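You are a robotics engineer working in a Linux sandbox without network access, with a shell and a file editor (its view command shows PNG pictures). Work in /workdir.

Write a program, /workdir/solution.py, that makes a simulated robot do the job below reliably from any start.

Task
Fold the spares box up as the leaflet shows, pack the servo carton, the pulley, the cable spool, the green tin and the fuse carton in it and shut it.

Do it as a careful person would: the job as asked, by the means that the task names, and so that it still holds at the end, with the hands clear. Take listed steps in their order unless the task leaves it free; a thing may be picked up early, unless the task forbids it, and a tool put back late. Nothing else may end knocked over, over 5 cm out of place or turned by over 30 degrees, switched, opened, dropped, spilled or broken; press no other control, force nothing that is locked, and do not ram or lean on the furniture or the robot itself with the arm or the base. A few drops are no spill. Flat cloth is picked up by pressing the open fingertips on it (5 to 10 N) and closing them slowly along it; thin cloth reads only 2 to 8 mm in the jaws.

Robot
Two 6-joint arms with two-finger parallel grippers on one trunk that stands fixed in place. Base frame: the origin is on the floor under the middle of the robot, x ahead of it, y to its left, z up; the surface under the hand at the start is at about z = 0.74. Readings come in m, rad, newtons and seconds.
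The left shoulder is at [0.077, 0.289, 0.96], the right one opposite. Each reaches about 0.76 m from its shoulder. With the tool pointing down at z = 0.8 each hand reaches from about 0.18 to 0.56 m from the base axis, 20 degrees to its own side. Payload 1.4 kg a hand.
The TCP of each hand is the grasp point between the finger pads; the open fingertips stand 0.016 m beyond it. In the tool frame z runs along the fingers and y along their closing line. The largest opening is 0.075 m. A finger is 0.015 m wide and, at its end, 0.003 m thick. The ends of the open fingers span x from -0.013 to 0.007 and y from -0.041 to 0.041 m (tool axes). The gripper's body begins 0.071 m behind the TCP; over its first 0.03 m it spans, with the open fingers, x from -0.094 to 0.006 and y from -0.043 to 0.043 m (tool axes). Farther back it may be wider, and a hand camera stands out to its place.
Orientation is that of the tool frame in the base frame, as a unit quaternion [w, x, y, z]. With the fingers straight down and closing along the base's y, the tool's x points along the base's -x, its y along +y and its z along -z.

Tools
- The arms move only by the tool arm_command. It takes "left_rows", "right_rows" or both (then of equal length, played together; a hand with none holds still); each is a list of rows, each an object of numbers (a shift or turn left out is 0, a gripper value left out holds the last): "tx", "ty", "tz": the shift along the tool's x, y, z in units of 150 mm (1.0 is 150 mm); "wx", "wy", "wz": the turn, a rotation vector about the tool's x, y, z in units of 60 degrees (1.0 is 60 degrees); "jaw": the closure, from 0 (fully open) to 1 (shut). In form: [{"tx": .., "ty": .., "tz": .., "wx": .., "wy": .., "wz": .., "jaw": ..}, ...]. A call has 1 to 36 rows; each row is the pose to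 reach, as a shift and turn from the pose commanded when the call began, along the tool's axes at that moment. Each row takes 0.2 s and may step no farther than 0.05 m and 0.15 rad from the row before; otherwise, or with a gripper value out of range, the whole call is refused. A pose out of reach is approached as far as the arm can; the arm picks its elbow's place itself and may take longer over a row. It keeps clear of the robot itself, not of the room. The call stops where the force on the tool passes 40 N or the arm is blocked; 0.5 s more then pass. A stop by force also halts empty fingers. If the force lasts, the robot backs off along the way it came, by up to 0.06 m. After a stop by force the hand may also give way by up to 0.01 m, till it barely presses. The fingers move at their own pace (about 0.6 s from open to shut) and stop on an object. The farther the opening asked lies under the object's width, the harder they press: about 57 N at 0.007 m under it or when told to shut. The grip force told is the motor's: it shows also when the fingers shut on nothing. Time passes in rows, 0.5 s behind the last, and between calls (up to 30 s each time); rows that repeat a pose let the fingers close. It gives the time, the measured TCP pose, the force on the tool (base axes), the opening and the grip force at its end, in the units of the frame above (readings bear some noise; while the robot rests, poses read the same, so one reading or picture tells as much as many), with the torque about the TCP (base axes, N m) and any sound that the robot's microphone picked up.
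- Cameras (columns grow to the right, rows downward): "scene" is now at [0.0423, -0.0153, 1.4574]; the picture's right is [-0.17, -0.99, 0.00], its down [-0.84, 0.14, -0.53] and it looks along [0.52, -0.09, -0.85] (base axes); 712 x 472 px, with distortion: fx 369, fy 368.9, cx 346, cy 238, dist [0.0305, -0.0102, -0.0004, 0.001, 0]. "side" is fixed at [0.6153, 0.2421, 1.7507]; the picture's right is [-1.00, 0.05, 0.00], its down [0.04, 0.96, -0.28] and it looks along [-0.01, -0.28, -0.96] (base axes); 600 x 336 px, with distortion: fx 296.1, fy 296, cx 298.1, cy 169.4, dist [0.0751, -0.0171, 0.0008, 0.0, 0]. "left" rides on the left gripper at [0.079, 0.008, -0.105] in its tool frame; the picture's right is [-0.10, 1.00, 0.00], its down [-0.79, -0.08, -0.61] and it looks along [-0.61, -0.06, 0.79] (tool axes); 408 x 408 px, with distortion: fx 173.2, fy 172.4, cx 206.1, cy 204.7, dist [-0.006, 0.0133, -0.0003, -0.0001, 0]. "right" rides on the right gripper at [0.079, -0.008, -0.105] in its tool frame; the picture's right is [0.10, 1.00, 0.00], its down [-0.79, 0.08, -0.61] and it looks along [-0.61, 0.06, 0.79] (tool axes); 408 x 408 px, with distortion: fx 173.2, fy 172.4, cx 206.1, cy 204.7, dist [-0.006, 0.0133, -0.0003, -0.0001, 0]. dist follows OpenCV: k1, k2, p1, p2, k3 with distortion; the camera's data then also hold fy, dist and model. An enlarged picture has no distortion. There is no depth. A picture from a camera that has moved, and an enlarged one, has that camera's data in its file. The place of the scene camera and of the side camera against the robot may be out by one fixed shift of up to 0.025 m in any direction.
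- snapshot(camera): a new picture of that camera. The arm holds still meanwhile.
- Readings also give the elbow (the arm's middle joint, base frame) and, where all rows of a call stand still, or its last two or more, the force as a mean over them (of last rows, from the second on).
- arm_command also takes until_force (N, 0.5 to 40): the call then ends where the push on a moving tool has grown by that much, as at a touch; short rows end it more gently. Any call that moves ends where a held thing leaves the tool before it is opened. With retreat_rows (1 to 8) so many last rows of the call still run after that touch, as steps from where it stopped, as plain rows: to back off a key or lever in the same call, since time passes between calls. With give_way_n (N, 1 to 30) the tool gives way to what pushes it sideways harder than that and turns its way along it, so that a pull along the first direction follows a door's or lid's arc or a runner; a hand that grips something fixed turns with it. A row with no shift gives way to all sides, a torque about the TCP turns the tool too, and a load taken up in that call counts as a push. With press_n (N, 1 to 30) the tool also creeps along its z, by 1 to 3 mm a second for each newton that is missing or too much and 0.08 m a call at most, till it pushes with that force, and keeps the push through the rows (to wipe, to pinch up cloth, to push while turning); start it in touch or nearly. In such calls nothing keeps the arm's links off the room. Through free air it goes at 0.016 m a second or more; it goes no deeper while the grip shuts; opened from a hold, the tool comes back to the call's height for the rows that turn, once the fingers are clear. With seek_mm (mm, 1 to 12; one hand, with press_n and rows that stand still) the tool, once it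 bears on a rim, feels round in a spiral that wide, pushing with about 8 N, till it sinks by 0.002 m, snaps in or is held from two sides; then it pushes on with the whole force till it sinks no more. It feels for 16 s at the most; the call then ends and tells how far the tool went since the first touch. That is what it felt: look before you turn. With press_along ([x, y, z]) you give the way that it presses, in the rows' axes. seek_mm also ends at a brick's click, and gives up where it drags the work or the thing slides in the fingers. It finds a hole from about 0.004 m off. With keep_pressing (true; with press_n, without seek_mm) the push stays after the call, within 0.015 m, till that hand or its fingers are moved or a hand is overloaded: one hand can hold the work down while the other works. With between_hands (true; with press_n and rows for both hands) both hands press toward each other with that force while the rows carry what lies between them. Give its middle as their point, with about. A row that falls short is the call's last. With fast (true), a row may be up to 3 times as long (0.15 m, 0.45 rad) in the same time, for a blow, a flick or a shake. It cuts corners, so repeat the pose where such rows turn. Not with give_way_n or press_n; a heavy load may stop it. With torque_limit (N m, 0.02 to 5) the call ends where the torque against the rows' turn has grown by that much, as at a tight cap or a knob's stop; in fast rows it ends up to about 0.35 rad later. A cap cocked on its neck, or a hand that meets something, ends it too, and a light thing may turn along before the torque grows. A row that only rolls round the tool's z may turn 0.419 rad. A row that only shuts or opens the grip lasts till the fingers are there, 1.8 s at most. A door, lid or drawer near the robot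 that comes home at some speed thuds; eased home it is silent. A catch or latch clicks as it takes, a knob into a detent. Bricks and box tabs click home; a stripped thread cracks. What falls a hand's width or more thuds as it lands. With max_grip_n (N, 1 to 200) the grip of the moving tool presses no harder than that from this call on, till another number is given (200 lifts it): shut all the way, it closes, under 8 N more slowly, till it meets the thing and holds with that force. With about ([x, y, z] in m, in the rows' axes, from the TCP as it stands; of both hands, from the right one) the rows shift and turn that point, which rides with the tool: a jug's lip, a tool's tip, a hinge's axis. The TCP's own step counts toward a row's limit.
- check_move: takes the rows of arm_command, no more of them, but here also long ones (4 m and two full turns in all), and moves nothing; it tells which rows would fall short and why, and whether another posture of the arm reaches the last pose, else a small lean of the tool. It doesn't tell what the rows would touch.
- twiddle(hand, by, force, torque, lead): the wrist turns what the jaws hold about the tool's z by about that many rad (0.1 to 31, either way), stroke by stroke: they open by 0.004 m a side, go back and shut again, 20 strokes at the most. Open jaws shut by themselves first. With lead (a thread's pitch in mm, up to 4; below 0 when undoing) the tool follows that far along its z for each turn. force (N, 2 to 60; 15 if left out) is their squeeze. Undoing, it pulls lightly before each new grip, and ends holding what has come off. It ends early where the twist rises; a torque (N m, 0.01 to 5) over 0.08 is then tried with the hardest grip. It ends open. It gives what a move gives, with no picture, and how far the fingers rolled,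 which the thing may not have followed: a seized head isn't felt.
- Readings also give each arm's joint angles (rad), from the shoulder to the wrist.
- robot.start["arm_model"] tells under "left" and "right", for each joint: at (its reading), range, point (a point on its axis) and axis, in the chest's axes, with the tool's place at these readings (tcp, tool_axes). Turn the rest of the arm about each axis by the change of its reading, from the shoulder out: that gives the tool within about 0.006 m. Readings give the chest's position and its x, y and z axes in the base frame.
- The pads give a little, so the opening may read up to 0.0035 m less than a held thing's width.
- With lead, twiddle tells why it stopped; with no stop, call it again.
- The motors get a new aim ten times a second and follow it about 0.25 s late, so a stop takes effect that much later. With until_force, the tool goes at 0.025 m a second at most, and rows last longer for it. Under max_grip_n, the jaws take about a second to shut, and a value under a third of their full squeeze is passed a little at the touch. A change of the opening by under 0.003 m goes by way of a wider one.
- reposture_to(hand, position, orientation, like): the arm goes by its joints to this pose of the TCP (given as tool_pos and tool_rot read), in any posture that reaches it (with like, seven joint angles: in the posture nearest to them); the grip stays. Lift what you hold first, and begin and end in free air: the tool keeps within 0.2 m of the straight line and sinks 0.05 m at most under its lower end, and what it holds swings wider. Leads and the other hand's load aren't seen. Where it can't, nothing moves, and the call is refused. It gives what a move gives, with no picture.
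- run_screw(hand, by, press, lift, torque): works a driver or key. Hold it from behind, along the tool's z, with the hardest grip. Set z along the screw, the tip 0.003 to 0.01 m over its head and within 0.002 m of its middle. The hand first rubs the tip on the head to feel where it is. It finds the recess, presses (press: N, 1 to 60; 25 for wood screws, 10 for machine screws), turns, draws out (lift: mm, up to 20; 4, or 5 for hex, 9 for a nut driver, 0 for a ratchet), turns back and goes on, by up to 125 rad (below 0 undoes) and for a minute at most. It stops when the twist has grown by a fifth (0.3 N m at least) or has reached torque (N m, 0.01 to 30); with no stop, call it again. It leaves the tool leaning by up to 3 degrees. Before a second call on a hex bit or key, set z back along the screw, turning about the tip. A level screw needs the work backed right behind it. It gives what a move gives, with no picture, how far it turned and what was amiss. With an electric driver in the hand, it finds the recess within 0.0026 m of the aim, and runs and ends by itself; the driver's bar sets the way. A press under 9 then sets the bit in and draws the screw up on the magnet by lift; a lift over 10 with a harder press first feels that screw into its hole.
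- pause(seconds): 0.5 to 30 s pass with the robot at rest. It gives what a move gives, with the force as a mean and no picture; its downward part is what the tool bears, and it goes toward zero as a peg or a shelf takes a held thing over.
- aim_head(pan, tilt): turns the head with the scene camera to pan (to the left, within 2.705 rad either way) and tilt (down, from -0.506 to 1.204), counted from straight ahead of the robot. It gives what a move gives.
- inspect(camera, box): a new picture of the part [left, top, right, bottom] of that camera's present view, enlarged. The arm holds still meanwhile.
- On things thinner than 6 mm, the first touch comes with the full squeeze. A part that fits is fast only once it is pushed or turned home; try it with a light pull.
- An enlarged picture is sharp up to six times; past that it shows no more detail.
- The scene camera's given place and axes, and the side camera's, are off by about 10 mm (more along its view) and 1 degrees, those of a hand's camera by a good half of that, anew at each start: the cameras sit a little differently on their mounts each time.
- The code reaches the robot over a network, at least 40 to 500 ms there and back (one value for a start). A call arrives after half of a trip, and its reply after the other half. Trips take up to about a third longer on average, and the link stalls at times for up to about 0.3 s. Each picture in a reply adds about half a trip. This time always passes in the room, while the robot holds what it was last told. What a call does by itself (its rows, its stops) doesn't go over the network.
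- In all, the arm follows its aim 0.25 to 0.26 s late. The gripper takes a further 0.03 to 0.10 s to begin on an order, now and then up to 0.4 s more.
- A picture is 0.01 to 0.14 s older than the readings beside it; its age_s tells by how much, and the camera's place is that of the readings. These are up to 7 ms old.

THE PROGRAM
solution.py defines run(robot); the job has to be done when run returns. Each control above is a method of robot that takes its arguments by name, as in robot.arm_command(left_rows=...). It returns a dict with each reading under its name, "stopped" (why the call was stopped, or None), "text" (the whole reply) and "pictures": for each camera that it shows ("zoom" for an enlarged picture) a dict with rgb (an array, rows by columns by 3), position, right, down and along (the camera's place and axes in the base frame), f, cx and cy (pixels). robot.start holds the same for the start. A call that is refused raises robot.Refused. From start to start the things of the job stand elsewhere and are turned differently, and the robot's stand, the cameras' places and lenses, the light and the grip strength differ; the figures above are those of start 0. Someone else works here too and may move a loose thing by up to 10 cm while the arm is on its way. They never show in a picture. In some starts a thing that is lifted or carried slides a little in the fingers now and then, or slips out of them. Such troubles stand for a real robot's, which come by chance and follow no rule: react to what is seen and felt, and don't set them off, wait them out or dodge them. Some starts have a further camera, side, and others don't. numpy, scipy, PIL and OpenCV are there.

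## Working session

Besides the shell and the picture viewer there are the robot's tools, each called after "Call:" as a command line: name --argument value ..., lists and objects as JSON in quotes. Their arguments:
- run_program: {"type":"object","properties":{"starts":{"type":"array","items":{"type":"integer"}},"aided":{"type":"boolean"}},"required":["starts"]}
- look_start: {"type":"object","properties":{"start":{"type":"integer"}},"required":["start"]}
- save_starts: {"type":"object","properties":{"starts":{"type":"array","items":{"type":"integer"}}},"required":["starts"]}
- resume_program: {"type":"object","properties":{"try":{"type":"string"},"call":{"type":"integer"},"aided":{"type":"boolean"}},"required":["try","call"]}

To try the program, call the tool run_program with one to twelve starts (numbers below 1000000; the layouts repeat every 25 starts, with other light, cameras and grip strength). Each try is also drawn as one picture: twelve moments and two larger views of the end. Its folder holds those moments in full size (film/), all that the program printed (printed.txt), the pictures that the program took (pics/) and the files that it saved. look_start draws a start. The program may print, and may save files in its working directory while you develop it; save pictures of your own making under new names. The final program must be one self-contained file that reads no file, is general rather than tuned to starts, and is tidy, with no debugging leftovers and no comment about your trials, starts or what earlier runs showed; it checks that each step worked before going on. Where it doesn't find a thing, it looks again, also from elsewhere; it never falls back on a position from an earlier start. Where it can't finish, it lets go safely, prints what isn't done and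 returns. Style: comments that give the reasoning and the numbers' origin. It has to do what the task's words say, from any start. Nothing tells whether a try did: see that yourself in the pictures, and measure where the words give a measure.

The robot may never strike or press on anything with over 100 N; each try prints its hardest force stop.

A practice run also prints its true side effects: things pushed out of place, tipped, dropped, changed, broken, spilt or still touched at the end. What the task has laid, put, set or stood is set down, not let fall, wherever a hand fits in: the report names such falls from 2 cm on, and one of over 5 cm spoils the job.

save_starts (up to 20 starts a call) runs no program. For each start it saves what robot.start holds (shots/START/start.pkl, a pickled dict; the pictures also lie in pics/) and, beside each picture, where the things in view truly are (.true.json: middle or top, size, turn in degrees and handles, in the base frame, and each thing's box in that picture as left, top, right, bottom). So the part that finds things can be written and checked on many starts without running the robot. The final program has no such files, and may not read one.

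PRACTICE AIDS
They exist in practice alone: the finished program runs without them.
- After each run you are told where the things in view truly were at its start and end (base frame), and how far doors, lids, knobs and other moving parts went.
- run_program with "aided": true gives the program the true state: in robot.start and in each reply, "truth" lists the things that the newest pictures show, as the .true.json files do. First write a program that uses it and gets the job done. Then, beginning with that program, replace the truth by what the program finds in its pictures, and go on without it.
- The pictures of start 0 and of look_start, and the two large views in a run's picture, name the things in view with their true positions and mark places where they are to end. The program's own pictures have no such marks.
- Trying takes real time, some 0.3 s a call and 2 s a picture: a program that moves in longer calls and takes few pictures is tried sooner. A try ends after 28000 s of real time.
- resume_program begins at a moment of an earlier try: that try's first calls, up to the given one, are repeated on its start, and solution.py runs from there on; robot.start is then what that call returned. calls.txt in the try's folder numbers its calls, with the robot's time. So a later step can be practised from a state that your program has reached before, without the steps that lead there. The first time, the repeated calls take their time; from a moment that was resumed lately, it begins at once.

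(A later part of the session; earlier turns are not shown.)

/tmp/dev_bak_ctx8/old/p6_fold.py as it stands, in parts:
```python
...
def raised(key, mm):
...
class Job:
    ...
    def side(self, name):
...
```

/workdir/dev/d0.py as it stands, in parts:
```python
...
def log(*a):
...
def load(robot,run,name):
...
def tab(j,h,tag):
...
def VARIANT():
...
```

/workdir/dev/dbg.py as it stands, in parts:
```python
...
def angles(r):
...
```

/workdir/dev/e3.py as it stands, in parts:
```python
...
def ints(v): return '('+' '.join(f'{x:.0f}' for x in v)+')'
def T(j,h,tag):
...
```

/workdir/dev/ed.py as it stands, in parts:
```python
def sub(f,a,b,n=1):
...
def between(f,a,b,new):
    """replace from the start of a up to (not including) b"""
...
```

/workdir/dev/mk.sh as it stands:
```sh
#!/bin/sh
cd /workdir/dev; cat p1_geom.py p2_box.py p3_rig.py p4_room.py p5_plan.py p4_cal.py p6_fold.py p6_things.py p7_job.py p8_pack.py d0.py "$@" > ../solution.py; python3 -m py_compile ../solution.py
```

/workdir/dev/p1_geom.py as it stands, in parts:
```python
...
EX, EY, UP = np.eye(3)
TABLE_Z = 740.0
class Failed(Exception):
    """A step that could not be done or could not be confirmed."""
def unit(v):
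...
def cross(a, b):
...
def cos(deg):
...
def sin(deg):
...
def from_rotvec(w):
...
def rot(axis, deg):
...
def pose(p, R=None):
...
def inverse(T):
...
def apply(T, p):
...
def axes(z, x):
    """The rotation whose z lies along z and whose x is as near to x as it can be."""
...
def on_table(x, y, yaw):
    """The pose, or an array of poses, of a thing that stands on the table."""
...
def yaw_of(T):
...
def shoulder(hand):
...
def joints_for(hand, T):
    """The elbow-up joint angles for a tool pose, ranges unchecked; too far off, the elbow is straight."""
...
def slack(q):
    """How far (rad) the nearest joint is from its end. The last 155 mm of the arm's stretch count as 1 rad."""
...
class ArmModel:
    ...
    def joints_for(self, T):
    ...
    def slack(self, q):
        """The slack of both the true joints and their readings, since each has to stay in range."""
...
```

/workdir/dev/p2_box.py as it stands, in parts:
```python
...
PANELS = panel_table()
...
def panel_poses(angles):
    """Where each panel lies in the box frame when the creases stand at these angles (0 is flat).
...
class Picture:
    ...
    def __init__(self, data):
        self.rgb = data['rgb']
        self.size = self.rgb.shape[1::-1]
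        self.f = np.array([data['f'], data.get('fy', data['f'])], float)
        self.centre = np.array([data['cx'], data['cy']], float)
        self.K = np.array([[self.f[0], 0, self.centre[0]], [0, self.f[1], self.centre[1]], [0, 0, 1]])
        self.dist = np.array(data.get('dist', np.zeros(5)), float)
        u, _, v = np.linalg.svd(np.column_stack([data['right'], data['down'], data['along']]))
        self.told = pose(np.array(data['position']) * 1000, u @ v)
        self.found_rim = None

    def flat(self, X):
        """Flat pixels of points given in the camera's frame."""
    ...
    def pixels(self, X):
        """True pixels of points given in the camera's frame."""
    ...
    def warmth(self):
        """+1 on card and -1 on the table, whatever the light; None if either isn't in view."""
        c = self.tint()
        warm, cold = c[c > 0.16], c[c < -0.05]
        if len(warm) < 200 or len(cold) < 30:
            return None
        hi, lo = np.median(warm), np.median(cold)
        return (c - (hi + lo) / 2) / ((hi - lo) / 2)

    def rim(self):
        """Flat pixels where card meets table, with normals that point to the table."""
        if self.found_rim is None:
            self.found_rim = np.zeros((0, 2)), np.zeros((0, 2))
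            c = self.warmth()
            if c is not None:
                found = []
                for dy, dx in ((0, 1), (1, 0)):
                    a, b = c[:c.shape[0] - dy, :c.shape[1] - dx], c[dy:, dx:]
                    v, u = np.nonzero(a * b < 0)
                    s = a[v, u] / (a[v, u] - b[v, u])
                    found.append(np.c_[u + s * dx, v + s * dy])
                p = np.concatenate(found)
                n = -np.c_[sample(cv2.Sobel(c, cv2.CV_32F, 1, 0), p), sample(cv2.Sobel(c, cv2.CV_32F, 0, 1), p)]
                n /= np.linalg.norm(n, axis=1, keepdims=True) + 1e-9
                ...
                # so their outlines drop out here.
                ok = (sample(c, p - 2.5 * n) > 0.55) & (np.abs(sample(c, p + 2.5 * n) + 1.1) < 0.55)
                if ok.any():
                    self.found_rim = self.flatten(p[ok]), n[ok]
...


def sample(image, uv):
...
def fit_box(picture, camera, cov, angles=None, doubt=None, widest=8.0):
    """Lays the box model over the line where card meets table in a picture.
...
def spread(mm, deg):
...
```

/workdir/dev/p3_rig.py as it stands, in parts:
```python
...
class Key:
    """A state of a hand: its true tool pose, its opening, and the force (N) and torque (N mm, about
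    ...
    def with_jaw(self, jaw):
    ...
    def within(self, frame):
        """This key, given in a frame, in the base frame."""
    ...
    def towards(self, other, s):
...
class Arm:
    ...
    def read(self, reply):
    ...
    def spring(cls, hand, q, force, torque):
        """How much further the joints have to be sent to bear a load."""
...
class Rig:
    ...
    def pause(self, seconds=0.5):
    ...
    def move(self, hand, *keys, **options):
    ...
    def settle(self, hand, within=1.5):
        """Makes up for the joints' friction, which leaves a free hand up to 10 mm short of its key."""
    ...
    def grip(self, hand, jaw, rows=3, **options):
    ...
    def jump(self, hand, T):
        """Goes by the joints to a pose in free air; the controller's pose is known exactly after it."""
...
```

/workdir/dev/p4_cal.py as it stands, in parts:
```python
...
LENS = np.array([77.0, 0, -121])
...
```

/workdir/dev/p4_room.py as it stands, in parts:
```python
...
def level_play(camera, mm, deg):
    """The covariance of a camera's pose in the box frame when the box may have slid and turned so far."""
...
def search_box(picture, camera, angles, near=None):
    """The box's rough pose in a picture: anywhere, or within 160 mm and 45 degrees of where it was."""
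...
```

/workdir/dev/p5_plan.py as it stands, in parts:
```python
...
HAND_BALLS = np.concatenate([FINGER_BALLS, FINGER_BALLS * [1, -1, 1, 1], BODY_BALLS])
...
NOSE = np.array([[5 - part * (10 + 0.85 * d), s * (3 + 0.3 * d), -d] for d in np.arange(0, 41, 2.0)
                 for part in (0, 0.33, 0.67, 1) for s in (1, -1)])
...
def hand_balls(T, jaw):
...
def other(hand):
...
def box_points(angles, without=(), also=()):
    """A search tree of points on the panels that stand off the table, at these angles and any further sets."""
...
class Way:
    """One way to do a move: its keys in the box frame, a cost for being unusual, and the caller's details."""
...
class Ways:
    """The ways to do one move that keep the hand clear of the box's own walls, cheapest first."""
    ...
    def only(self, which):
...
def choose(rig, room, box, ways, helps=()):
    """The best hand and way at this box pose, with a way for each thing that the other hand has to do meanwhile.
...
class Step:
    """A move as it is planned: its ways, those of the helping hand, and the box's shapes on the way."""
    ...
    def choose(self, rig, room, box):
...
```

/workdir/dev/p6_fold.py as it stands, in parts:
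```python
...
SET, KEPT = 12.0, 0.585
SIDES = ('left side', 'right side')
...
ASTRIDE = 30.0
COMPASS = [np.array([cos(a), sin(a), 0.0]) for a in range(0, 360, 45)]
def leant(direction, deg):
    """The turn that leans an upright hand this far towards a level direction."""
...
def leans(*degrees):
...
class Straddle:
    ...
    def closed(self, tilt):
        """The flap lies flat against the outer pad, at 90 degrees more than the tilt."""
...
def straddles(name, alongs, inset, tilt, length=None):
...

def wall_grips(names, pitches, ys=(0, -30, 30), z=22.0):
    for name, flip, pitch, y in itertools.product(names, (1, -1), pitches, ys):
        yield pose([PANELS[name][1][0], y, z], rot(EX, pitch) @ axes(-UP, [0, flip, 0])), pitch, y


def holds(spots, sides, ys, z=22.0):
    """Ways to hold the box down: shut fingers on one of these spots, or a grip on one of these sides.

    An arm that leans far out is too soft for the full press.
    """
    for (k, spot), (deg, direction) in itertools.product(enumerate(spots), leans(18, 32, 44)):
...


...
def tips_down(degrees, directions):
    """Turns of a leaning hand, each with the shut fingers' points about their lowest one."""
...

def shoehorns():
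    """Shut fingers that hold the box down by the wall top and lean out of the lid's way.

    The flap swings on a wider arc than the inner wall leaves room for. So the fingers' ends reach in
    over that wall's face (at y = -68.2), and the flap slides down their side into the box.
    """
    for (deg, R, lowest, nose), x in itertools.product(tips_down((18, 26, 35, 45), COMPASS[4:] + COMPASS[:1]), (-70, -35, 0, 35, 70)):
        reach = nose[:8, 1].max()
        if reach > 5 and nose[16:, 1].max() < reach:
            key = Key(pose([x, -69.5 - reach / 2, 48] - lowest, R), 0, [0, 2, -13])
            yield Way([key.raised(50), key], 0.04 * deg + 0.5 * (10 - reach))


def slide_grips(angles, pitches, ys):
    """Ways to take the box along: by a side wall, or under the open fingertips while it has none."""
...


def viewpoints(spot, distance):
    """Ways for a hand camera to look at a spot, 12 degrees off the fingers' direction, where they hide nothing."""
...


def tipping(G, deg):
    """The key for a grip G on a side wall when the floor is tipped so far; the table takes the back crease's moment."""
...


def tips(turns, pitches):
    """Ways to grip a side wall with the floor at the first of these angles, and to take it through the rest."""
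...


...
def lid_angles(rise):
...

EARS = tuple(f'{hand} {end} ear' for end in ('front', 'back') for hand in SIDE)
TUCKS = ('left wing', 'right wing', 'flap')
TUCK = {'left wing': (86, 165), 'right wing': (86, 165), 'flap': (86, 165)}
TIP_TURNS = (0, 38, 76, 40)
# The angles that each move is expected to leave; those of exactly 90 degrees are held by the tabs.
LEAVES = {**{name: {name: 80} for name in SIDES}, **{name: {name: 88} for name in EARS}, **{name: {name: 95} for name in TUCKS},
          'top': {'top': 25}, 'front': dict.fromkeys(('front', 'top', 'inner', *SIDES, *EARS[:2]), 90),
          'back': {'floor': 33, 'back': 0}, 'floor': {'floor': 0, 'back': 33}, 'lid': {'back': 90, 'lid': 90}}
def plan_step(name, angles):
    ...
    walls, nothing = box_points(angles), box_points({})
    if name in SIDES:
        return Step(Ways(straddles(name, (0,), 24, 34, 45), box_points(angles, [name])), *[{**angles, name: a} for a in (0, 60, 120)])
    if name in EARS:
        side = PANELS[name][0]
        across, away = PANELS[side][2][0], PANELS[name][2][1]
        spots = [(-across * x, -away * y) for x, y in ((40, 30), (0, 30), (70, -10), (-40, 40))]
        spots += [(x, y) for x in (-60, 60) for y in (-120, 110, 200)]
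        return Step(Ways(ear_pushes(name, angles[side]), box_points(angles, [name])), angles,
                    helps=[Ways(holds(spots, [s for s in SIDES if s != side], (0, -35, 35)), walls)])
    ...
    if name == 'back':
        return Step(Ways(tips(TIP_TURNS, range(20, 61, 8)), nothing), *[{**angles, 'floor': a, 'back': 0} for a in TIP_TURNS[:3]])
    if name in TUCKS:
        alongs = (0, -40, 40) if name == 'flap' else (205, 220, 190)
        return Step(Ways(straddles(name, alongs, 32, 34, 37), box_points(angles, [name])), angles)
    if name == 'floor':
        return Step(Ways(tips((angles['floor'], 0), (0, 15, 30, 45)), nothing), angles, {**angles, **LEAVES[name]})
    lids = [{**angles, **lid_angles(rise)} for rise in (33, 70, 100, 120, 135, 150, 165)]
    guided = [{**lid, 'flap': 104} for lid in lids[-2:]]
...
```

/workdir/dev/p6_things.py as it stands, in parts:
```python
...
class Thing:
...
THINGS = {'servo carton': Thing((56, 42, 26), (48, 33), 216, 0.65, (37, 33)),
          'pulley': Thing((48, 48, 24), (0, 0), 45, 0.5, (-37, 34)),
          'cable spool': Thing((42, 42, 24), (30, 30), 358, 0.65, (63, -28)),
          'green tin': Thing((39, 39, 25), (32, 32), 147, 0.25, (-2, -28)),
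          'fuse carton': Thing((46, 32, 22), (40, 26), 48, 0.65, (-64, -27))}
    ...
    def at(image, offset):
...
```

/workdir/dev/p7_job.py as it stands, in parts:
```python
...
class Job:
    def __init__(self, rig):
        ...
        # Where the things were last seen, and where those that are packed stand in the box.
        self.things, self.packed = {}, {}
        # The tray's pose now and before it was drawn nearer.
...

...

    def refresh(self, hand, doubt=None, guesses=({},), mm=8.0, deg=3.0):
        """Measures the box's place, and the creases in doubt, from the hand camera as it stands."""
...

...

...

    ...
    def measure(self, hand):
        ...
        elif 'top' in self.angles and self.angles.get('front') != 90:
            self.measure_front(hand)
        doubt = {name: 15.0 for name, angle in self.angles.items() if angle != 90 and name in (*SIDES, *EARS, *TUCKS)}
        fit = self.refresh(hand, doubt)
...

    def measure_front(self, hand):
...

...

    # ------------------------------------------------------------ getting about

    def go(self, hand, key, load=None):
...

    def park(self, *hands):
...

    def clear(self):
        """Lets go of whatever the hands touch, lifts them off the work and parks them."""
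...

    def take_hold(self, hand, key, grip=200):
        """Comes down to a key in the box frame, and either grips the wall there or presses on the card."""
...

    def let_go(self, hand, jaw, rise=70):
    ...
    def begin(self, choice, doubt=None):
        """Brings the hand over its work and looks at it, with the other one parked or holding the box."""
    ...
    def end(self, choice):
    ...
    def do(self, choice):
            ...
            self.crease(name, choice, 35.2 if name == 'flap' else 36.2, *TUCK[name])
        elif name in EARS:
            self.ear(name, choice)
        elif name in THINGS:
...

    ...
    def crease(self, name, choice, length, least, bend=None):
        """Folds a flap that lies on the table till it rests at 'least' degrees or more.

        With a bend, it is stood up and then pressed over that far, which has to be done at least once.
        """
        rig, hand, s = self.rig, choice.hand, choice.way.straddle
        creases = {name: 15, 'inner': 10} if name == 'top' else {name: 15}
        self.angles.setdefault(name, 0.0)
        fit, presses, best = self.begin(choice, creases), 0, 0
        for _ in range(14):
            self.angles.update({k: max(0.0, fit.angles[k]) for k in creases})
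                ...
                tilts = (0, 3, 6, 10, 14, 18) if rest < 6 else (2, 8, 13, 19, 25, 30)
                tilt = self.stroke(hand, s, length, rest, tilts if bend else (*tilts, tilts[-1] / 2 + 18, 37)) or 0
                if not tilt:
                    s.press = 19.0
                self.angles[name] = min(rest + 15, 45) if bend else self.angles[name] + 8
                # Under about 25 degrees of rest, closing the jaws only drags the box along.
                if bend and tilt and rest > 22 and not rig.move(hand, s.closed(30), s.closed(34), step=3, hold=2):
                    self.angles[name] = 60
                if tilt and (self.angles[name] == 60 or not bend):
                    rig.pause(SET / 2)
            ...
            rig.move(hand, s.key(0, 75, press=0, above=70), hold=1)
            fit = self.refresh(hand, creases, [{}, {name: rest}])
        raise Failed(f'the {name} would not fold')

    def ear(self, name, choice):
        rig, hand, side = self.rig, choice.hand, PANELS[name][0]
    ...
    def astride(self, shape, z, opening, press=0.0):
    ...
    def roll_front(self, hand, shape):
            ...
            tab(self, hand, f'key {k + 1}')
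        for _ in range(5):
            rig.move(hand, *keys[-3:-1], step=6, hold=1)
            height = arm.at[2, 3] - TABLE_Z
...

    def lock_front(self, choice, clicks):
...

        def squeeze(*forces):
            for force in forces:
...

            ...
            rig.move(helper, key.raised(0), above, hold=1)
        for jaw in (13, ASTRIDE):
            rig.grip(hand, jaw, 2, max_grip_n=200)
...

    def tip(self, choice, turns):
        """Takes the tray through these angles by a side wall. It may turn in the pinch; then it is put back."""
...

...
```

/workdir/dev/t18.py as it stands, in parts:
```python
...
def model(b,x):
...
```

```bash
cd /workdir/dev; cp p6_fold.py old/p6_fold_c11.py; cp p7_job.py old/p7_job_c11.py; cp p8_pack.py old/p8_pack_c11.py; cat ed.py; cat > /tmp/e.py <<'E'
from ed import *
f='p6_fold.py'
between(f,'def wall_grips(','def holds(','''def wall_grips(names, pitches, ys=(0, -30, 30), z=22.0):
    """Tool poses astride a side wall at which the fingers' slanted edge clears the walls at its two ends."""
    for name, flip, pitch, y in itertools.product(names, (1, -1), pitches, ys):
        G = pose([PANELS[name][1][0], y, z], rot(EX, pitch) @ axes(-UP, [0, flip, 0]))
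        edge = apply(G, [[-5 - 0.85 * d, 0, -d] for d in range(0, 70, 3)])
        if not ((np.abs(edge[:, 1]) > 62) & (edge[:, 2] < 54)).any():
            yield G, pitch, y


''')
between(f,'def shoehorns(','def slide_grips(','''def shoehorns():
    """Shut fingers that hold the box down by the wall top and lean out of the lid's way.

    Their ends reach in over the inner wall's face (at y = -68.2), so that a flap which isn't quite far enough in
    slides down their side into the box. Far from the middle they keep the box from turning less well.
    """
    for (deg, R, lowest, nose), x, press in itertools.product(tips_down((26, 35, 44, 52), COMPASS[4:] + COMPASS[:1]), (-85, -55, 55, 85), (17, 12)):
        reach, high = nose[:8, 1].max(), nose[nose[:, 2] > 15]
        if reach > 4 and ((reach - high[:, 1]) / high[:, 2]).min() > 0.4:
            key = Key(pose([x, -70 - reach / 2, 48] - lowest, R), 0, -press * UP)
            yield Way([key.raised(50), key], 0.03 * deg + 0.3 * (10 - reach) + (abs(x) - 55) / 12 + (17 - press) / 2)


''')
between(f,'def viewpoints(','def tipping(','''def viewpoints(spot, distance, sights):
    """Ways for a hand camera to look at a spot along one of these lines, or nearly.

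    The spot is 12 degrees off the fingers' direction, where they hide nothing.
    """
    for (deg, direction), roll in itertools.product(leans(18, 36, 52), range(0, 360, 30)):
        R = leant(direction, deg) @ axes(-UP, [cos(roll), sin(roll), 0])
        sight = R @ [-sin(12), 0, cos(12)]
        yield Way([Key(pose(spot - distance * sight - R @ LENS, R), 75)], 30 * (1 - (sights @ sight).max()))


''')
between(f,'def tips(','EARS = tuple','''def tips(pitches, *options):
    """Ways to grip a side wall with the floor at the first of some angles, and to take it through the rest."""
    for (k, turns), (G, pitch, y) in itertools.product(enumerate(options), wall_grips(SIDES, pitches)):
        keys = [tipping(G, deg).with_jaw(30) for deg in turns]
        yield Way([keys[0].raised(70), *keys, keys[-1].raised(70)], 4 * k + 0.05 * abs(pitch - max(turns) / 2) + 0.03 * abs(y), G=G, turns=turns)


# The lid's crease springs back with about 1.2 N at its front edge, and only the flap's friction on the inner
# wall holds it down. So the flap is left springy, and one fingertip bends it in as it draws the lid down.
# A row names the panel whose outer face is pushed, and how far from its crease; then come the angles of back
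# wall, lid and flap, the force (y, z), and how far the hand has turned from its first lean to its last.

def swing_rows(back, lid):
    """From the open lid to 25 degrees short of shut, where the wings are in and keep the back wall up."""
    if lid < 20:
        rises = [back + lid] + [rise for rise in (45, 60, 75, 90, 103, 115, 128, 141) if rise > back + lid + 5]
        return [('lid', np.interp(rise, [90, 141], [129, 115]), min(rise, 90), max(rise - 90, 0), 0,
                 -2 * sin(rise) * (rise > rises[0]), min(0, 2 * cos(rise)), max(rise - 30, 0) / 125) for rise in rises]
    # A lid that has been bent before gives way sooner than the back wall, and its wings would land on the
    # ears. So the finger stands the back wall up first, and wipes on from there over the lid.
    return [('back', 29, back, lid, 0, 0, 0, 0), ('back', 29, back / 2 + 45, lid, 0, -2.5, 0, 0), ('back', 30, 90, lid, 0, -4.5, 0, 0),
            ('back', 42, 90, lid, 0, -4.5, 0, 0.1), ('lid', 4, 90, lid + 3, 0, -4.5, -2, 0.2), ('lid', 14, 90, max(lid + 8, 52), 0, -4, -3.5, 0.35),
            ('lid', 32, 89, 65, 0, -2.5, -3, 0.55), ('lid', 70, 87, 68, 0, -1, -1.5, 0.8)]


def tuck_rows(rest):
    """Over the lid's edge onto the flap, in and down with it, and off it. Its crease takes 4.5 N mm a degree."""
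    rows = [('lid', 120, 88, 67, 0, -0.5, -1.2, 1), ('lid', 141, 87, 67, 0, -0.5, -1, 1)]
    rows += [('flap', reach, 85, 69, rest + 3, 0, -1, 1) for reach in (4, 12, 21)]
    for back, lid, flap in ((85, 71, 80), (85, 74, 92), (85.5, 77, 98), (86, 81, 97), (86, 83, 96)):
        push = 4.5 * max(flap - rest, 0) / 21
        rows.append(('flap', 21, back, lid, flap, push * sin(back + lid + flap - 180), -1 + push * min(0, cos(back + lid + flap)), 1))
    return rows


HOME_ROWS = [('lid', 118, 87, lid, 0, 0, -force, 1) for lid, force in ((72, 0), (82, 1), (88, 3), (93, 3))]


def lid_keys(rows, x, roll, first, last):
    keys = []
    for panel, reach, back, lid, flap, fy, fz, part in rows:
        R = from_rotvec(np.radians(first + (last - first) * part)) @ axes(-UP, [cos(roll), sin(roll), 0])
        L = panel_poses({'back': back, 'lid': lid, 'flap': flap})[panel]
        # The flap is touched with the fingers' very end; the other panels may lie against their side.
        nose = NOSE[NOSE[:, 2] >= (0 if panel == 'flap' else -16)]
        lead = nose @ R.T @ L[:3, 2]
        touch = np.average(nose, axis=0, weights=np.exp(lead - lead.max()))
        keys.append(Key(pose(apply(L, [x, PANELS[panel][1][1] + reach - touch[2], 0]) - R @ touch, R), 0, [0, fy, fz]))
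    return keys


def shut_ways(angles):
    back, lid = angles['back'], angles.get('lid', 0)
    swing, tuck, standing = swing_rows(back, lid), tuck_rows(angles['flap']), box_points(angles)
    for roll in range(-180, 180, 30):
        def facing(degrees, way, most):
            """Leans at which the fingers' side that faces this way along y overhangs their end by no more than this slope."""
            for deg, direction in leans(*degrees):
                ahead = way * (NOSE @ (leant(direction, deg) @ axes(-UP, [cos(roll), sin(roll), 0])).T)[:, 1]
                if (ahead[NOSE[:, 2] == -20].max() - ahead[:8].max()) / 20 < most:
                    yield deg * cross(UP, direction)

        # A finger that overhangs would press the open lid down, and later touch the flap at its crease only.
        for x, first, last in itertools.product((0, -25, 25), facing((15, 30, 42), -1, 0.12), facing((15, 30, 42), 1, -0.03)):
            keys = lid_keys([*swing[:7:3], tuck[4], tuck[-1], HOME_ROWS[-1]], x, roll, first, last)
            start = Key(pose(12 * EY) @ keys[0].T, 0)
            if (standing.query(hand_balls(np.array([start.T, start.raised(50).T]), 0))[0] - HAND_BALLS[:, 3]).min() > 2:
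                yield Way([start.raised(50), *keys, keys[-1].raised(60)],
                          0.06 * (np.linalg.norm(first) + np.linalg.norm(last)) + 0.08 * abs(x), shape=(x, roll, first, last))


''')
sub(f,"""TUCK = {'left wing': (86, 165), 'right wing': (86, 165), 'flap': (86, 165)}
TIP_TURNS = (0, 38, 76, 40)
""","")
sub(f,"**{name: {name: 95} for name in TUCKS},","**{name: {name: 95} for name in TUCKS[:2]},")
sub(f,"'top': {'top': 25}, 'front'","'flap': {'flap': 64}, 'top': {'top': 25}, 'front'")
sub(f,"""        return Step(Ways(tips(TIP_TURNS, range(20, 61, 8)), nothing), *[{**angles, 'floor': a, 'back': 0} for a in TIP_TURNS[:3]])""",
"""        # The tray stays tipped if it keeps 29 degrees or more; it keeps 0.45 of what it is given, and sags a little.
        ways = tips(range(20, 61, 8), (0, 42, 84, 44), (0, 38, 76, 40))
        return Step(Ways(ways, nothing), *[{**angles, 'floor': a, 'back': 0} for a in (0, 42, 84)])""")
sub(f,"straddles(name, alongs, 32, 34, 37)","straddles(name, alongs, 32, 34, None if name == 'flap' else 37)")
sub(f,"tips((angles['floor'], 0), (0, 15, 30, 45))","tips((0, 15, 30, 45), (angles['floor'], 0))")
s=open(f).read();i=s.index("    lids = [{**angles, **lid_angles(rise)}")
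s=s[:i]+'''    lids = [{**angles, 'back': min(rise, 90), 'lid': max(rise - 90, 0)} for rise in (70, 100, 120, 140, 155)]
    return Step(Ways(shut_ways(angles), nothing), angles, *lids, helps=[Ways(shoehorns(), box_points(angles, also=lids[1:]), slice(-2))])
'''
open(f,'w').write(s)
E
python3 /tmp/e.py; grep -n "view(\|viewpoints(" p*.py
```

```text
def sub(f,a,b,n=1):
    s=open(f).read();assert a in s,(f,a);open(f,'w').write(s.replace(a,b) if n==0 else s.replace(a,b,n))
def between(f,a,b,new):
    """replace from the start of a up to (not including) b"""
    s=open(f).read();i=s.index(a);j=s.index(b,i) if b else len(s);open(f,'w').write(s[:i]+new+s[j:])
p6_fold.py:197:def viewpoints(spot, distance):
p7_job.py:83:    def view(self, spot, distance):
p7_job.py:85:        choice = choose(self.rig, self.room, self.box, Ways(viewpoints(np.asarray(spot, float), distance), box_points(self.angles)))
p7_job.py:99:                hand = self.view([0, 50, 0], 330)
p8_pack.py:34:                hand = self.view(apply(inverse(self.box), spot), 260 if k else 340)
p8_pack.py:165:            seen = self.drawn and self.measure_tray(self.view(apply(inverse(self.box), self.tray[:3, 3]), 340), self.tray)Traceback (most recent call last):
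  File "/tmp/e.py", line 1, in <module>
    from ed import *
ModuleNotFoundError: No module named 'ed'
```

```bash
cd /workdir/dev; export PYTHONPATH=.; python3 /tmp/e.py; cat > /tmp/e.py <<'E'
from ed import *
f='p6_fold.py'
sub(f,"""        push = 4.5 * max(flap - rest, 0) / 21
        rows.append(('flap', 21, back, lid, flap, push * sin(back + lid + flap - 180), -1 + push * min(0, cos(back + lid + flap)), 1))
""","""        push = 4.5 * max(flap - rest, 0) / 21
        rows.append(('flap', 21, back, lid, flap, -push * sin(back + lid + flap), -1.8, 1))
""")
f='p7_job.py'
between(f,'    def refresh(','    # ------------------------------------------------------------ getting about','''    def fit(self, hand, doubt, guesses=({},)):
        """Lays the model over what a hand camera sees, from the best of these guesses at the creases in doubt."""
        camera, picture = self.rig[hand].camera, self.rig.picture(hand)
        doubt = {**{k: 6.0 for k, a in self.angles.items() if a and a != 90}, **doubt}
        # The things' colours would be taken for those of card and table.
        for points in [apply(self.box @ T, THINGS[name].corners()) for name, T in self.packed.items()]:
            picture.hide(apply(inverse(camera), points))
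        if self.rig.carrying:
            picture.hide(apply(inverse(camera) @ self.rig[hand].at, self.load))

        def best_fit(box):
            guess = inverse(box) @ camera
            cov = level_play(guess, 8, 3) + spread(1.0, 0.4)
            return max((fit_box(picture, guess, cov, {**self.angles, **more}, doubt, widest=14) for more in guesses), key=lambda fit: fit.count)

        fit = best_fit(self.box)
        if fit.share < 0.75:
            box = search_box(picture, camera, {**self.angles, **guesses[0]}, self.box)
            fit = max(fit, fit if box is None else best_fit(box), key=lambda fit: fit.count)
        log('   fit', hand, fit.count, round(fit.share, 2), *[f"{''.join(w[0] for w in k.split())}{fit.angles[k]:.0f}({fit.doubt[k]:.0f})" for k in doubt if fit.doubt[k] < 0.8 * doubt[k]])
        return fit

    def refresh(self, hand, doubt=None, guesses=({},)):
        """Measures the box's place, and the creases in doubt, from the hand camera as it stands."""
        arm, fit = self.rig[hand], self.fit(hand, doubt or {}, guesses)
        if fit.count < 90 or fit.share < 0.55:
            raise Failed('the box does not look as it should')
        # Keep the spot under the fingers exact when the pose is laid flat on the table.
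        seen = arm.camera @ inverse(fit.camera)
        spot = apply(inverse(seen), [*arm.at[:2, 3], TABLE_Z])
        self.box = on_table(*(arm.at[:3, 3] - rot(UP, yaw_of(seen)) @ spot)[:2], yaw_of(seen))
        log('   box', self.box[:2, 3], round(yaw_of(self.box), 1))
        return fit

    def view(self, spot, distance, sights=(-UP,)):
        """Brings a hand camera to look at a spot (in the box frame); returns that hand."""
        ways = Ways(viewpoints(np.asarray(spot, float), distance, np.array(sights)), box_points(self.angles, also=self.shapes()))
        choice = choose(self.rig, self.room, self.box, ways)
        if choice is None:
            raise Failed('no hand can get a view there')
        self.park(other(choice.hand))
        self.go(choice.hand, choice.way.keys[0].within(self.box))
        return choice.hand

    def shapes(self):
        """The shapes that the box may spring or fall into at this stage, its last known one first."""
        if 'lid' in self.angles:
            shapes = [{'back': back, 'lid': lid} for back, lid in ((33, 0), (50, 25), (53, 50), (70, 70), (85, 85))] + [{'back': 88, 'lid': 92, 'flap': 88}]
        elif 'back' in self.angles:
            shapes = [{'floor': floor, 'back': back} for floor, back in ((33, 0), (42, 0), (0, 33), (15, 18), (0, 15), (0, 0))]
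        elif 'top' in self.angles and 'front' not in self.done:
            bends = ((0, 25, 0), (15, 28, 0), (38, 28, 0)) + ((52, 45, 8), (52, 52, 45), (52, 48, 63), (89, 76, 104)) * self.rolled
            shapes = [dict(zip(('front', 'top', 'inner'), bend)) for bend in bends]
        else:
            shapes = []
        return [{**self.angles, **shape} for shape in [{}, *shapes]]

    def relocate(self):
        """Finds the box with the scene camera, and measures it anew from above."""
        picture = self.rig.picture('scene')
        for near in (self.box, None):
            found = []
            for shape in self.shapes():
                box = search_box(picture, self.scene, shape, near)
                if box is not None:
                    guess = inverse(box) @ self.scene
                    found.append((fit_box(picture, guess, level_play(guess, 8, 3) + spread(1.0, 0.2), shape, widest=5).count, box, shape))
            if found:
                _, self.box, self.angles = max(found, key=lambda match: match[0])
                try:
                    return self.measure(self.view([0, 50, 0], 330))
                except Failed:
                    self.park()
        raise Failed('the box cannot be found')

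    def measure(self, hand):
        """Measures every crease that is free to move and can be made out."""
        self.measure_shape(hand)
        doubt = {name: 15.0 for name, angle in self.angles.items() if angle != 90 and name in (*SIDES, *EARS, *TUCKS)}
        fit = self.refresh(hand, doubt)
        self.angles.update({name: max(0.0, fit.angles[name]) for name in doubt if fit.doubt[name] < 4})

    def measure_shape(self, hand):
        """Finds out which of its possible shapes the box is in."""
        shapes = self.shapes()
        names = [name for name in ('front', 'top', 'inner', 'floor', 'back', 'lid') if len({shape.get(name) for shape in shapes}) > 1]
        fit = self.refresh(hand, dict.fromkeys(names, 10), shapes)
        self.angles.update({name: max(0.0, fit.angles.get(name, 0)) for name in names})
        if 'floor' in names:
            # Either the tray stands tipped or the lid is in the air.
            bend = max(fit.angles['floor'] + fit.angles['back'], 0)
            self.angles.update({'floor': bend, 'back': 0} if self.angles['floor'] > 20 else {'floor': 0, 'back': bend})

''')
sub(f,"self.measure_front(hand)\n        T(self, hand, 'lifted')","self.measure_shape(hand)\n        T(self, hand, 'lifted')")
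sub(f,"self.things, self.packed = {}, {}","self.things, self.packed, self.load = {}, {}, None")
between(f,'    def clear(self):','    def take_hold(','''    def rise(self, hand, height):
        """Lifts a hand to this height over the table. An arm at full stretch can do so only if it draws in as well."""
        arm = self.rig[hand]
        inwards, lift = unit((shoulder(hand) - arm.at[:3, 3]) * [1, 1, 0]), TABLE_Z + height - arm.at[2, 3]
        ends = [pose(inwards * mm + UP * lift * part) @ arm.at for part in (1, 0.6, 0.3) for mm in range(0, 61, 10)]
        if lift > 5:
            self.rig.move(hand, max(ends, key=lambda T: min(0.03, arm.model.slack(arm.model.joints_for(T)))), step=12, hold=1)

    def clear(self):
        """Lets go of whatever the hands touch, lifts them off the work and parks them."""
        for hand, arm in self.rig.arms.items():
            arm.trim, low = np.zeros(6), arm.at[2, 3] < TABLE_Z + 110
            self.rig.move(hand, *[Key(arm.at, min(75.0, arm.width + 25 * low) if arm.width > 1 else 0)] * 3)
            # The lid reaches up to 140 mm when it lifts off the table.
            self.rise(hand, 150 if 'back' in self.angles else 110)
            if arm.adrift:
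                self.rig.jump(hand, arm.key.T)
        self.park()

''')
between(f,"        if name in SIDES:\n            self.crease(name, choice, 45","        elif name in EARS:\n            self.ear",'''        if name in SIDES:
            self.crease(name, choice, 45, 77.5, 145)
        elif name in TUCKS:
            # The wings have to go in by themselves, which takes a rest of 86 degrees; the flap is to stay springy.
            self.crease(name, choice, *((35.2, 50, 0) if name == 'flap' else (36.2, 86, 165)))
            self.rise(choice.hand, 150)
            self.measure_shape(choice.hand)
''')
sub(f,"""        With a bend, it is stood up and then pressed over that far, which has to be done at least once.
""","""        With a bend, it is stood up and then pressed over that far at least once; a bend of 0 only stands it up.
""")
sub(f,"""        self.angles.setdefault(name, 0.0)
        fit, presses, best""","""        self.angles.setdefault(name, 0.0)
        up, closing = bend is not None, ((18, 26, 34)[VARIANT() % 3] if name == 'flap' else 34)
        fit, presses, best""")
sub(f,"tilts if bend else (*tilts","tilts if up else (*tilts")
sub(f,"min(rest + 15, 45) if bend else","min(rest + 15, 45) if up else")
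sub(f,"if bend and tilt and rest > 22 and not rig.move(hand, s.closed(30), s.closed(34), step=3, hold=2):","if up and tilt and rest > 22 and not rig.move(hand, s.closed(min(30, closing)), s.closed(closing), step=3, hold=2):")
sub(f,"== 60 or not bend):","== 60 or not up):")
sub(f,"""            fit = self.refresh(hand, creases, [{}, {name: rest}])
""","""            fit = self.refresh(hand, creases, [{}, {name: rest}])
            if fit.angles.get('floor', 0) < self.angles.get('floor', 0) - 10:
                raise Failed('the tray has fallen back')
""")
between(f,"        def squeeze(*forces):","        for jaw in (13, ASTRIDE):",'''        # A squeeze draws the tabs over their slots, but its friction keeps them from sinking; so it is eased in turns.
        def squeeze(*forces):
            for force in forces:
                if rig.clicks < clicks:
                    rig.move(hand, self.astride(shape, 13, 10, 5).with_jaw(0 if force else 13), step=3, hold=6, max_grip_n=force or 200)
                    tab(self, hand, f'SQUEEZE {force}')

        squeeze(0, 20)
        self.end(choice)
        if rig.clicks < clicks:
            self.box = pose(self.box[:3, 1] * (self.box[:3, 1] @ (rig[hand].at - rig[hand].key.T)[:3, 3])) @ self.box
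            above, key = (key.within(self.box) for key in choice.helps[1].keys)
            self.go(helper, above)
            rig.move(helper, key.raised(12), hold=1)
            rig.settle(helper)
            rig.move(helper, key.raised(2), *[key.raised(0).towards(key, part) for part in (0.3, 0.6, 1)], step=4, hold=4)
            tab(self, helper, 'PRESSED')
            squeeze(0, 24, 0, 36, 0, 200, 0)
            rig.move(helper, key.raised(0), above, hold=1)
''')
sub(f,"""        for _ in range(5):
            rig.move(hand, *keys[-3:-1]""","""        for _ in range(7):
            rig.move(hand, *keys[-3:-1]""")
between(f,'    def tip(self, choice, turns):',None,'''    def tip(self, choice):
        """Takes the tray through some angles by a side wall. It may turn in the pinch; then it is put back."""
        rig, hand, G, turns = self.rig, choice.hand, choice.way.G, choice.way.turns
        self.begin(choice)
        key = tipping(G, turns[0]).with_jaw(30).within(self.box)
        rig.move(hand, key.raised(50), key.raised(0), hold=1)
        rig.settle(hand, 2.5)
        rig.grip(hand, 0, 6, max_grip_n=200)
        for start, deg in zip(turns, turns[1:]) if rig[hand].width > 1 else ():
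            rig.move(hand, *[tipping(G, a).within(self.box) for a in np.linspace(start, deg, 9)[1:]], turn=5, hold=1)
            T(self, hand, f'tipped {deg}')
            self.angles.update({'floor': deg, 'back': 0})
            if deg == max(turns):
                rig.pause(SET)
            elif deg > start:
                fit = self.fit(hand, {'floor': 10}, [{'floor': deg * part} for part in (1, 0.6, 0.2)])
                if fit.angles['floor'] + 3 * fit.doubt['floor'] < deg - 8:
                    rig.move(hand, *[tipping(G, a).within(self.box) for a in np.linspace(deg, deg - fit.angles['floor'], 4)], turn=5)
                    break
        self.let_go(hand, 30)
        self.angles.setdefault('back', 0.0)
        self.measure_shape(hand)
        T(self, hand, 'left')

    def back(self, choice):
        """Bends the back wall's crease by tipping the tray up. It stays tipped, with the lid flat on the table."""
        self.tip(choice)
        if not self.angles['floor']:
            raise Failed('the back wall would not stay bent')

    def lay_down(self, choice):
        self.tip(choice)
        if self.angles['floor']:
            raise Failed('the box would not stand level')

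    def lower(self, hand, key):
        """Pushes down to a key, harder and harder. Tells whether the hand got there."""
        for more in (0, 2.5, 5):
            stopped = self.rig.move(hand, Key(key.T, 0, key.load[:3] - more * UP), step=6, hold=2)
            if stopped or (self.rig[hand].at - key.T)[2, 3] < 3 + more:
                return not stopped
        return False

    def shut(self, choice):
        """Swings the lid over, tucks its flap in and presses it home, and then looks whether it stays."""
        rig, hand, helper, shape = self.rig, choice.hand, other(choice.hand), choice.way.shape
        log('shut', shape, ints(choice.helps[0].keys[1].T[:3, 3]), ints(10 * choice.helps[0].keys[1].T[:3, 0]), ints(10 * choice.helps[0].keys[1].T[:3, 2]), {k: round(v) for k, v in self.angles.items() if v != 90})
        self.angles.setdefault('lid', 0.0)
        self.begin(choice, {'back': 8, 'lid': 8})
        hold = rig[helper].key
        swing, tuck, home = ([key.within(self.box) for key in lid_keys(rows, *shape)] for rows in
                             (swing_rows(self.angles['back'], self.angles['lid']), tuck_rows(self.angles['flap']), HOME_ROWS))

        def brace(newtons):
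            rig.move(helper, Key(hold.T, 0, hold.load[:3] + newtons * self.box[:3, 1]), hold=1)

        rig.move(hand, pose(12 * self.box[:3, 1]) @ swing[0].T, hold=1)
        rig.settle(hand, 2.5)
        brace(2)
        self.angles.update(back=53, lid=50)
        for key in swing:
            rig.move(hand, key, step=10, hold=1)
            if key in swing[-6:]: lidlog(self, hand, 'swing')
        if not self.lower(hand, tuck[0]):
            raise Failed("the lid's wings would not go in")
        # While the lid's crease sets, the back wall sinks back till the wings meet the ears. That fixes the flap's place.
        brace(-3.5)
        rig.settle(hand, 2.5)
        lidlog(self, hand, 'low')
        rig.pause(SET)
        for k, key in enumerate(tuck[1:]):
            rig.move(hand, key, step=4, hold=1)
            if k in (0, 3, 6):
                rig.settle(hand)
            lidlog(self, hand, f'tuck {k + 1}')
        # The finger leaves the flap level, since any rise would drag it out.
        out = pose(-10 * self.box[:3, 1]) @ tuck[-1].T
        rig.move(hand, Key(tuck[-1].T, 0, -1.5 * UP), Key(out, 0, -UP), step=3, hold=2)
        lidlog(self, hand, 'off')
        rig[hand].trim = np.zeros(6)
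        rig.move(hand, pose(-8 * self.box[:3, 1] + 50 * UP) @ out, home[0].raised(8), home[1], step=10, hold=1)
        lidlog(self, hand, 'on top')
        rig.move(helper, hold.raised(0), hold.T @ pose([0, 0, -25]), pose(40 * UP) @ hold.T @ pose([0, 0, -25]), step=8, hold=1)
        rig.move(hand, home[2], step=5)
        self.lower(hand, home[3])
        rig.settle(hand)
        lidlog(self, hand, 'home')
        # The longer the creases are held, the less they spring.
        rig.pause(SET)
        rig.move(hand, home[3].raised(0), home[3].raised(12), home[3].raised(60), step=6, hold=1)
        lidlog(self, hand, 'left')
        self.angles.update(back=88, lid=92)
        # From the side, a lid that gapes by 2 degrees stands out against the table.
        self.measure_shape(self.view([0, -40, 40], 290, [rot(EY, deg) @ -UP for deg in (-42, 42)]))
        for _ in range(2): rig.pause(15); lidlog(self, hand, 'later')
        if self.angles['back'] + self.angles['lid'] < 175:
            raise Failed('the lid does not stay shut')
''')
f='p6_fold.py'
sub(f,"    back, lid = angles['back'], angles.get('lid', 0)\n    swing, tuck, standing = swing_rows(back, lid), tuck_rows","    swing, tuck, standing = swing_rows(angles['back'], angles.get('lid', 0)), tuck_rows")
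sub(f,"""    if lid < 20:
""","""    if back + lid > 150:
        return [('lid', 118, back, lid - 8, 0, 0, 0, 1)]
    if lid < 20:
""")
f='p2_box.py'
sub(f,"""        self.found_rim = None

""","""        self.found_rim, self.hidden = None, np.zeros(self.rgb.shape[:2], np.uint8)

    def hide(self, X):
        \"\"\"Leaves out all within 7 pixels of the outline of these points, given in the camera's frame.\"\"\"
        hull = cv2.convexHull(np.clip(self.pixels(X), -2000, 2000).round().astype(np.int32))
        cv2.polylines(cv2.fillConvexPoly(self.hidden, hull, 1), [hull], True, 1, 14)

""")
sub(f,"warm, cold = c[c > 0.16], c[c < -0.05]","warm, cold = c[(c > 0.16) & (self.hidden == 0)], c[(c < -0.05) & (self.hidden == 0)]")
sub(f,"+ 1.1) < 0.55)\n","+ 1.1) < 0.55) & (sample(self.hidden, p) == 0)\n")
E
python3 /tmp/e.py; cat p6_things.py
```

```text
# ---------------------------------------------------------------- the things to pack

class Thing:
    """A thing's size, its white label's size, the hue (0 is red, 120 green) and depth of the colour around
    that label, and its place in the box. All but the place were measured on close pictures."""

    def __init__(self, size, label, hue, depth, cell):
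        self.size, self.label, self.hue, self.depth, self.cell = np.array(size, float), np.array(label, float), hue, depth, cell
        self.round = size[0] == size[1]

    def prism(self, T):
        return Prism(T, self.size[:2], TRAY_FLOOR + self.size[2], self.size[0] / 2 * self.round)


# The three small things go in a row at the front and the two large ones behind them. That leaves over
# 20 mm for the fingers beside each, and the wings and the flap their room along the walls.
THINGS = {'servo carton': Thing((56, 42, 26), (48, 33), 216, 0.65, (37, 33)),
          'pulley': Thing((48, 48, 24), (0, 0), 45, 0.5, (-37, 34)),
          'cable spool': Thing((42, 42, 24), (30, 30), 358, 0.65, (63, -28)),
          'green tin': Thing((39, 39, 25), (32, 32), 147, 0.25, (-2, -28)),
          'fuse carton': Thing((46, 32, 22), (40, 26), 48, 0.65, (-64, -27))}


def loop(size, is_round, count=24):
    """Points round a circle or a rectangle of this size."""
    if is_round:
        return np.array([[cos(a), sin(a)] for a in np.arange(count) * 360 / count]) * size / 2
    along = np.linspace(-0.75, 0.75, count // 4)
    return np.array([(a, s)[::way] for s in (1, -1) for way in (1, -1) for a in along]) * size / 2


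def find_thing(picture, camera, name, near, reach):
    """The pose of a thing that stands upright within reach of a place, with a score up to 1.

    The picture is redrawn on the plane of the thing's top, in logarithms of the colours. Their
    differences across the label's edge are the same in shade and light and under any colour cast.
    """
    thing, pad = THINGS[name], 36
    span = np.arange(-reach - pad, reach + pad + 1.0)
    xy = near[:2] + np.stack(np.meshgrid(span, span, indexing='ij'), -1)
    top = TABLE_Z + TRAY_FLOOR + thing.size[2]
    colour = cv2.GaussianBlur(from_above(picture, camera, np.log(picture.rgb.astype('f4') + 8), xy, top), (0, 0), 0.7)
    along, across = (colour @ np.float32([cos(hue), cos(hue - 120), cos(hue - 240)]) for hue in (thing.hue, thing.hue + 90))

    def at(image, offset):
        i, j = np.round(offset).astype(int) + pad
        return image[i:i + 2 * reach + 1, j:j + 2 * reach + 1]

    if thing.label.any():
        rim = (thing.size[:2] - thing.label).min() / 2
        yaws = [0] if thing.round else np.arange(0, 180, 5)
        pairs = np.stack([loop(thing.label + rim, thing.round), loop(thing.label - 4, thing.round)], 1)
        white = colour.min(-1)

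        def contrast(a, b):
            tinted = at(along, a) - at(along, b) - np.abs(at(across, a) - at(across, b))
            return np.tanh(np.minimum(2.5 * tinted / thing.depth, 4 * (at(white, b) - at(white, a))))

        scores = []
        for yaw in yaws:
            # The weakest side counts extra, or any white corner on the blue table would pass for the blue carton.
            sides = [sum(contrast(*pair) for pair in side) / len(side) for side in np.split(pairs @ rot(UP, yaw)[:2, :2].T, 4)]
            scores.append(0.6 * np.mean(sides, axis=0) + 0.4 * np.min(sides, axis=0))
        scores = np.array(scores)
    else:
        # The pulley has no label and is coloured much like the card; its dark 8 mm bore gives it away.
        yaws, light = [0], colour.mean(-1)
        edge = np.mean([np.tanh(np.linalg.norm(at(colour, p * 21.5) - at(colour, p * 26.5), axis=-1) / 0.25) for p in loop(2, True)], axis=0)
        face = np.min([at(light, p) for r in (16, 26) for p in loop(r, True, 8)], axis=0)
        bore = np.tanh((face - np.max([at(light, p) for p in loop(3, True, 4)], axis=0)) / 0.2)
        warm = np.tanh(np.min([at(along, p) for p in loop(30, True, 8)], axis=0) * 2.5 / thing.depth)
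        scores = (np.minimum(bore, warm) * edge)[None]
    k, i, j = np.unravel_index(scores.argmax(), scores.shape)
    # The peak is flat, so its middle is taken.
    ks, di, dj = np.nonzero(scores > scores.max() - 0.04)
    close = np.hypot(di - i, dj - j) < 6
    yaw = yaws[k] + np.mean(wrap(2 * (np.array(yaws)[ks[close]] - yaws[k]))) / 2
    return on_table(*(near[:2] - reach + [di[close].mean(), dj[close].mean()]), yaw), float(scores.max())


# The fingers' outer faces over their first 56 mm, and the walls that they have to pass.
FINGERS = np.array([[5 - part * (10 + 0.85 * d), s * (3 + 0.3 * d), -d] for d in np.arange(0, 57, 4.0) for part in (0, 0.5, 1) for s in (1, -1)])
WALLS = [Prism(pose([x, y, 0]), size, 46) for x, y, size in ((-HALF_W, 0, (4, 150)), (HALF_W, 0, (4, 150)), (0, -73, (225, 10)),
                                                             (-85, 71, (54, 6)), (85, 71, (54, 6)))]
# The part of a hand camera's picture that the fingers leave free.
FREE_VIEW = [70, 0, 342, 272]
# How high a thing is lifted off the tray and held over the box, to pass the other things and the walls.
LIFT, OVER = 42.0, 58.0


def finger_room(T, jaw, prisms):
    points = apply(T, FINGERS + np.sign(FINGERS[:, 1:2]) * EY * jaw / 2)
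    return min((prism.distance(points).min() for prism in prisms), default=AMPLE)


def grasp(turn, pitch, floor):
    """The tool pose, in a thing's frame, that has the pads' middle on its axis and the tips just off the floor."""
    R = rot(UP, turn) @ rot(EY, pitch) @ axes(-UP, EX)
    return pose([*(R @ [3, 0, 10])[:2], floor + 3.5 + 5 * abs(sin(pitch))], R)


def grasps(name, floor=TRAY_FLOOR, T=np.eye(4), prisms=()):
    """Ways to pick up a thing that stands at T. Their kind, the pitch and the width gripped, has to be kept till it is set down."""
    thing = THINGS[name]
    for turn, pitch in itertools.product(range(0, 360, 20 if thing.round else 90), (0, 15, -15, 25, -25, 34, 42)):
        G, width = grasp(turn, pitch, floor), thing.size[int(turn % 180 == 0)]
        room, jaw = max((min(finger_room(T @ G, jaw, prisms), 10) - (75 - jaw) / 8, jaw) for jaw in (75, width + 14))
        if room > 0:
            key = Key(G, jaw)
            yield Way([key.raised(60), key], 0.005 * pitch ** 2 + 10 - room + 2 * (width > thing.size[1]), kind=(pitch, width))


def drops(name, kinds, packed):
    """Ways to set a thing down in the box; kinds maps each kind of grasp to the hands that can pick it up so.

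    It goes to its own place, unless another thing has come to lie there.
    """
    thing = THINGS[name]
    there = WALLS + [THINGS[n].prism(T) for n, T in packed.items()]
    to_come = [t.prism(pose([*t.cell, 0], rot(UP, 90))) for n, t in THINGS.items() if n != name and n not in packed]
    outline_ = at_height(loop(thing.size[:2] + 4 * (not thing.round), thing.round), 10)
    for cells in ([thing.cell], list(itertools.product(range(-75, 76, 25), (-30, 3, 36)))):
        ways = []
        for cell, turn, ((pitch, width), hands) in itertools.product(cells, range(0, 360, 15), kinds.items()):
            T = pose([*cell, 0], rot(UP, turn + 90 * (width > thing.size[1])))
            key, edge = Key(pose([*cell, 0]) @ grasp(turn, pitch, CARD), width + 10), apply(T, outline_)
            room = min(finger_room(key.T, key.jaw, there), *(prism.distance(edge).min() for prism in there))
            if room > 2:
                spare = min((prism.distance(edge).min() for prism in to_come), default=AMPLE)
                cost = 0.003 * pitch ** 2 + 1.5 * max(0, 8 - room) + 0.5 * np.clip(8 - spare, 0, 12)
                ways.append(Way([key.raised(OVER), key], cost, hands, kind=(pitch, width), place=T))
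        if ways:
            break
    return ways


def rim_grips(shift, prisms):
    """Ways to draw the tray along by its rim, in its own frame. A pull through its middle doesn't turn it.

    Where the rim is far away, the hand has to lean outwards; the inner tip then comes down only as
    the fingers close, so it starts further in.
    """
    for turn, part in itertools.product(range(0, 360, 90), np.linspace(-1, 1, 9)):
        side, (length, depth) = rot(UP, turn), TRAY[::-1 if turn % 180 else 1]
        point = np.array([part * (length / 2 - 30), 2.5 - depth / 2, 0])
        lever = abs(cross(unit(shift), side @ point)[2])
        for flip, pitch, tilt in itertools.product((0, 180), (0, -15, 15, -28, 28), (0, 14, 27)) if lever < 130 else ():
            R = rot(EX, tilt) @ rot(UP, flip) @ rot(EY, pitch) @ axes(-UP, EX)
            G = pose([0, 0, 0], side) @ pose(point + [0, tilt / 7, TRAY_FLOOR + 1 + 5 * abs(sin(pitch))], R)
            room = finger_room(G, 30, prisms)
            if room > 3:
                keys = [Key(pose(shift * s) @ G, 30, -2 * UP) for s in (0, 0.5, 1)]
                yield Way([keys[0].raised(45), *keys, keys[2].raised(45)], 0.1 * abs(pitch) + 0.3 * tilt + lever / 12 + max(0, 10 - room))


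def pulls(rig, room, tray, things):
    """Shifts of the tray that bring all these things (name -> pose) within reach, the best first."""
    shifts = np.array([np.zeros(3)] + [mm * rot(UP, a) @ EX for mm in range(30, 241, 30) for a in range(0, 360, 15)])
    moves = np.array([pose(shift) for shift in shifts])
    ease = np.full(len(shifts), 20.0)
    for name, T in things.items():
        ways, rides = Ways(grasps(name), box_points({})), loaded_tray(tray).distance(T[:3, 3]) < 0
        places = moves @ T if rides else np.broadcast_to(T, moves.shape)
        ease = np.minimum(ease, np.max([ways.scores(arm.model, room.having([]), places) for arm in rig.arms.values()], axis=0))
    edges = apply_each(moves @ tray, at_height(loop(TRAY, False), 6))
    fits = (room.having([]).distance(edges).min(1) > 0) & (on_map(room.support, (moves @ tray)[:, :3, 3]) > 70)
    fits[0] = True
    # Moving the tray at all takes time and may go wrong, so it has to gain something.
    value = np.where(fits, ease - np.linalg.norm(shifts, axis=1) / 40 - 5 * shifts.any(1), -np.inf)
    return [shifts[i] for i in np.argsort(-value) if np.isfinite(value[i])]
```

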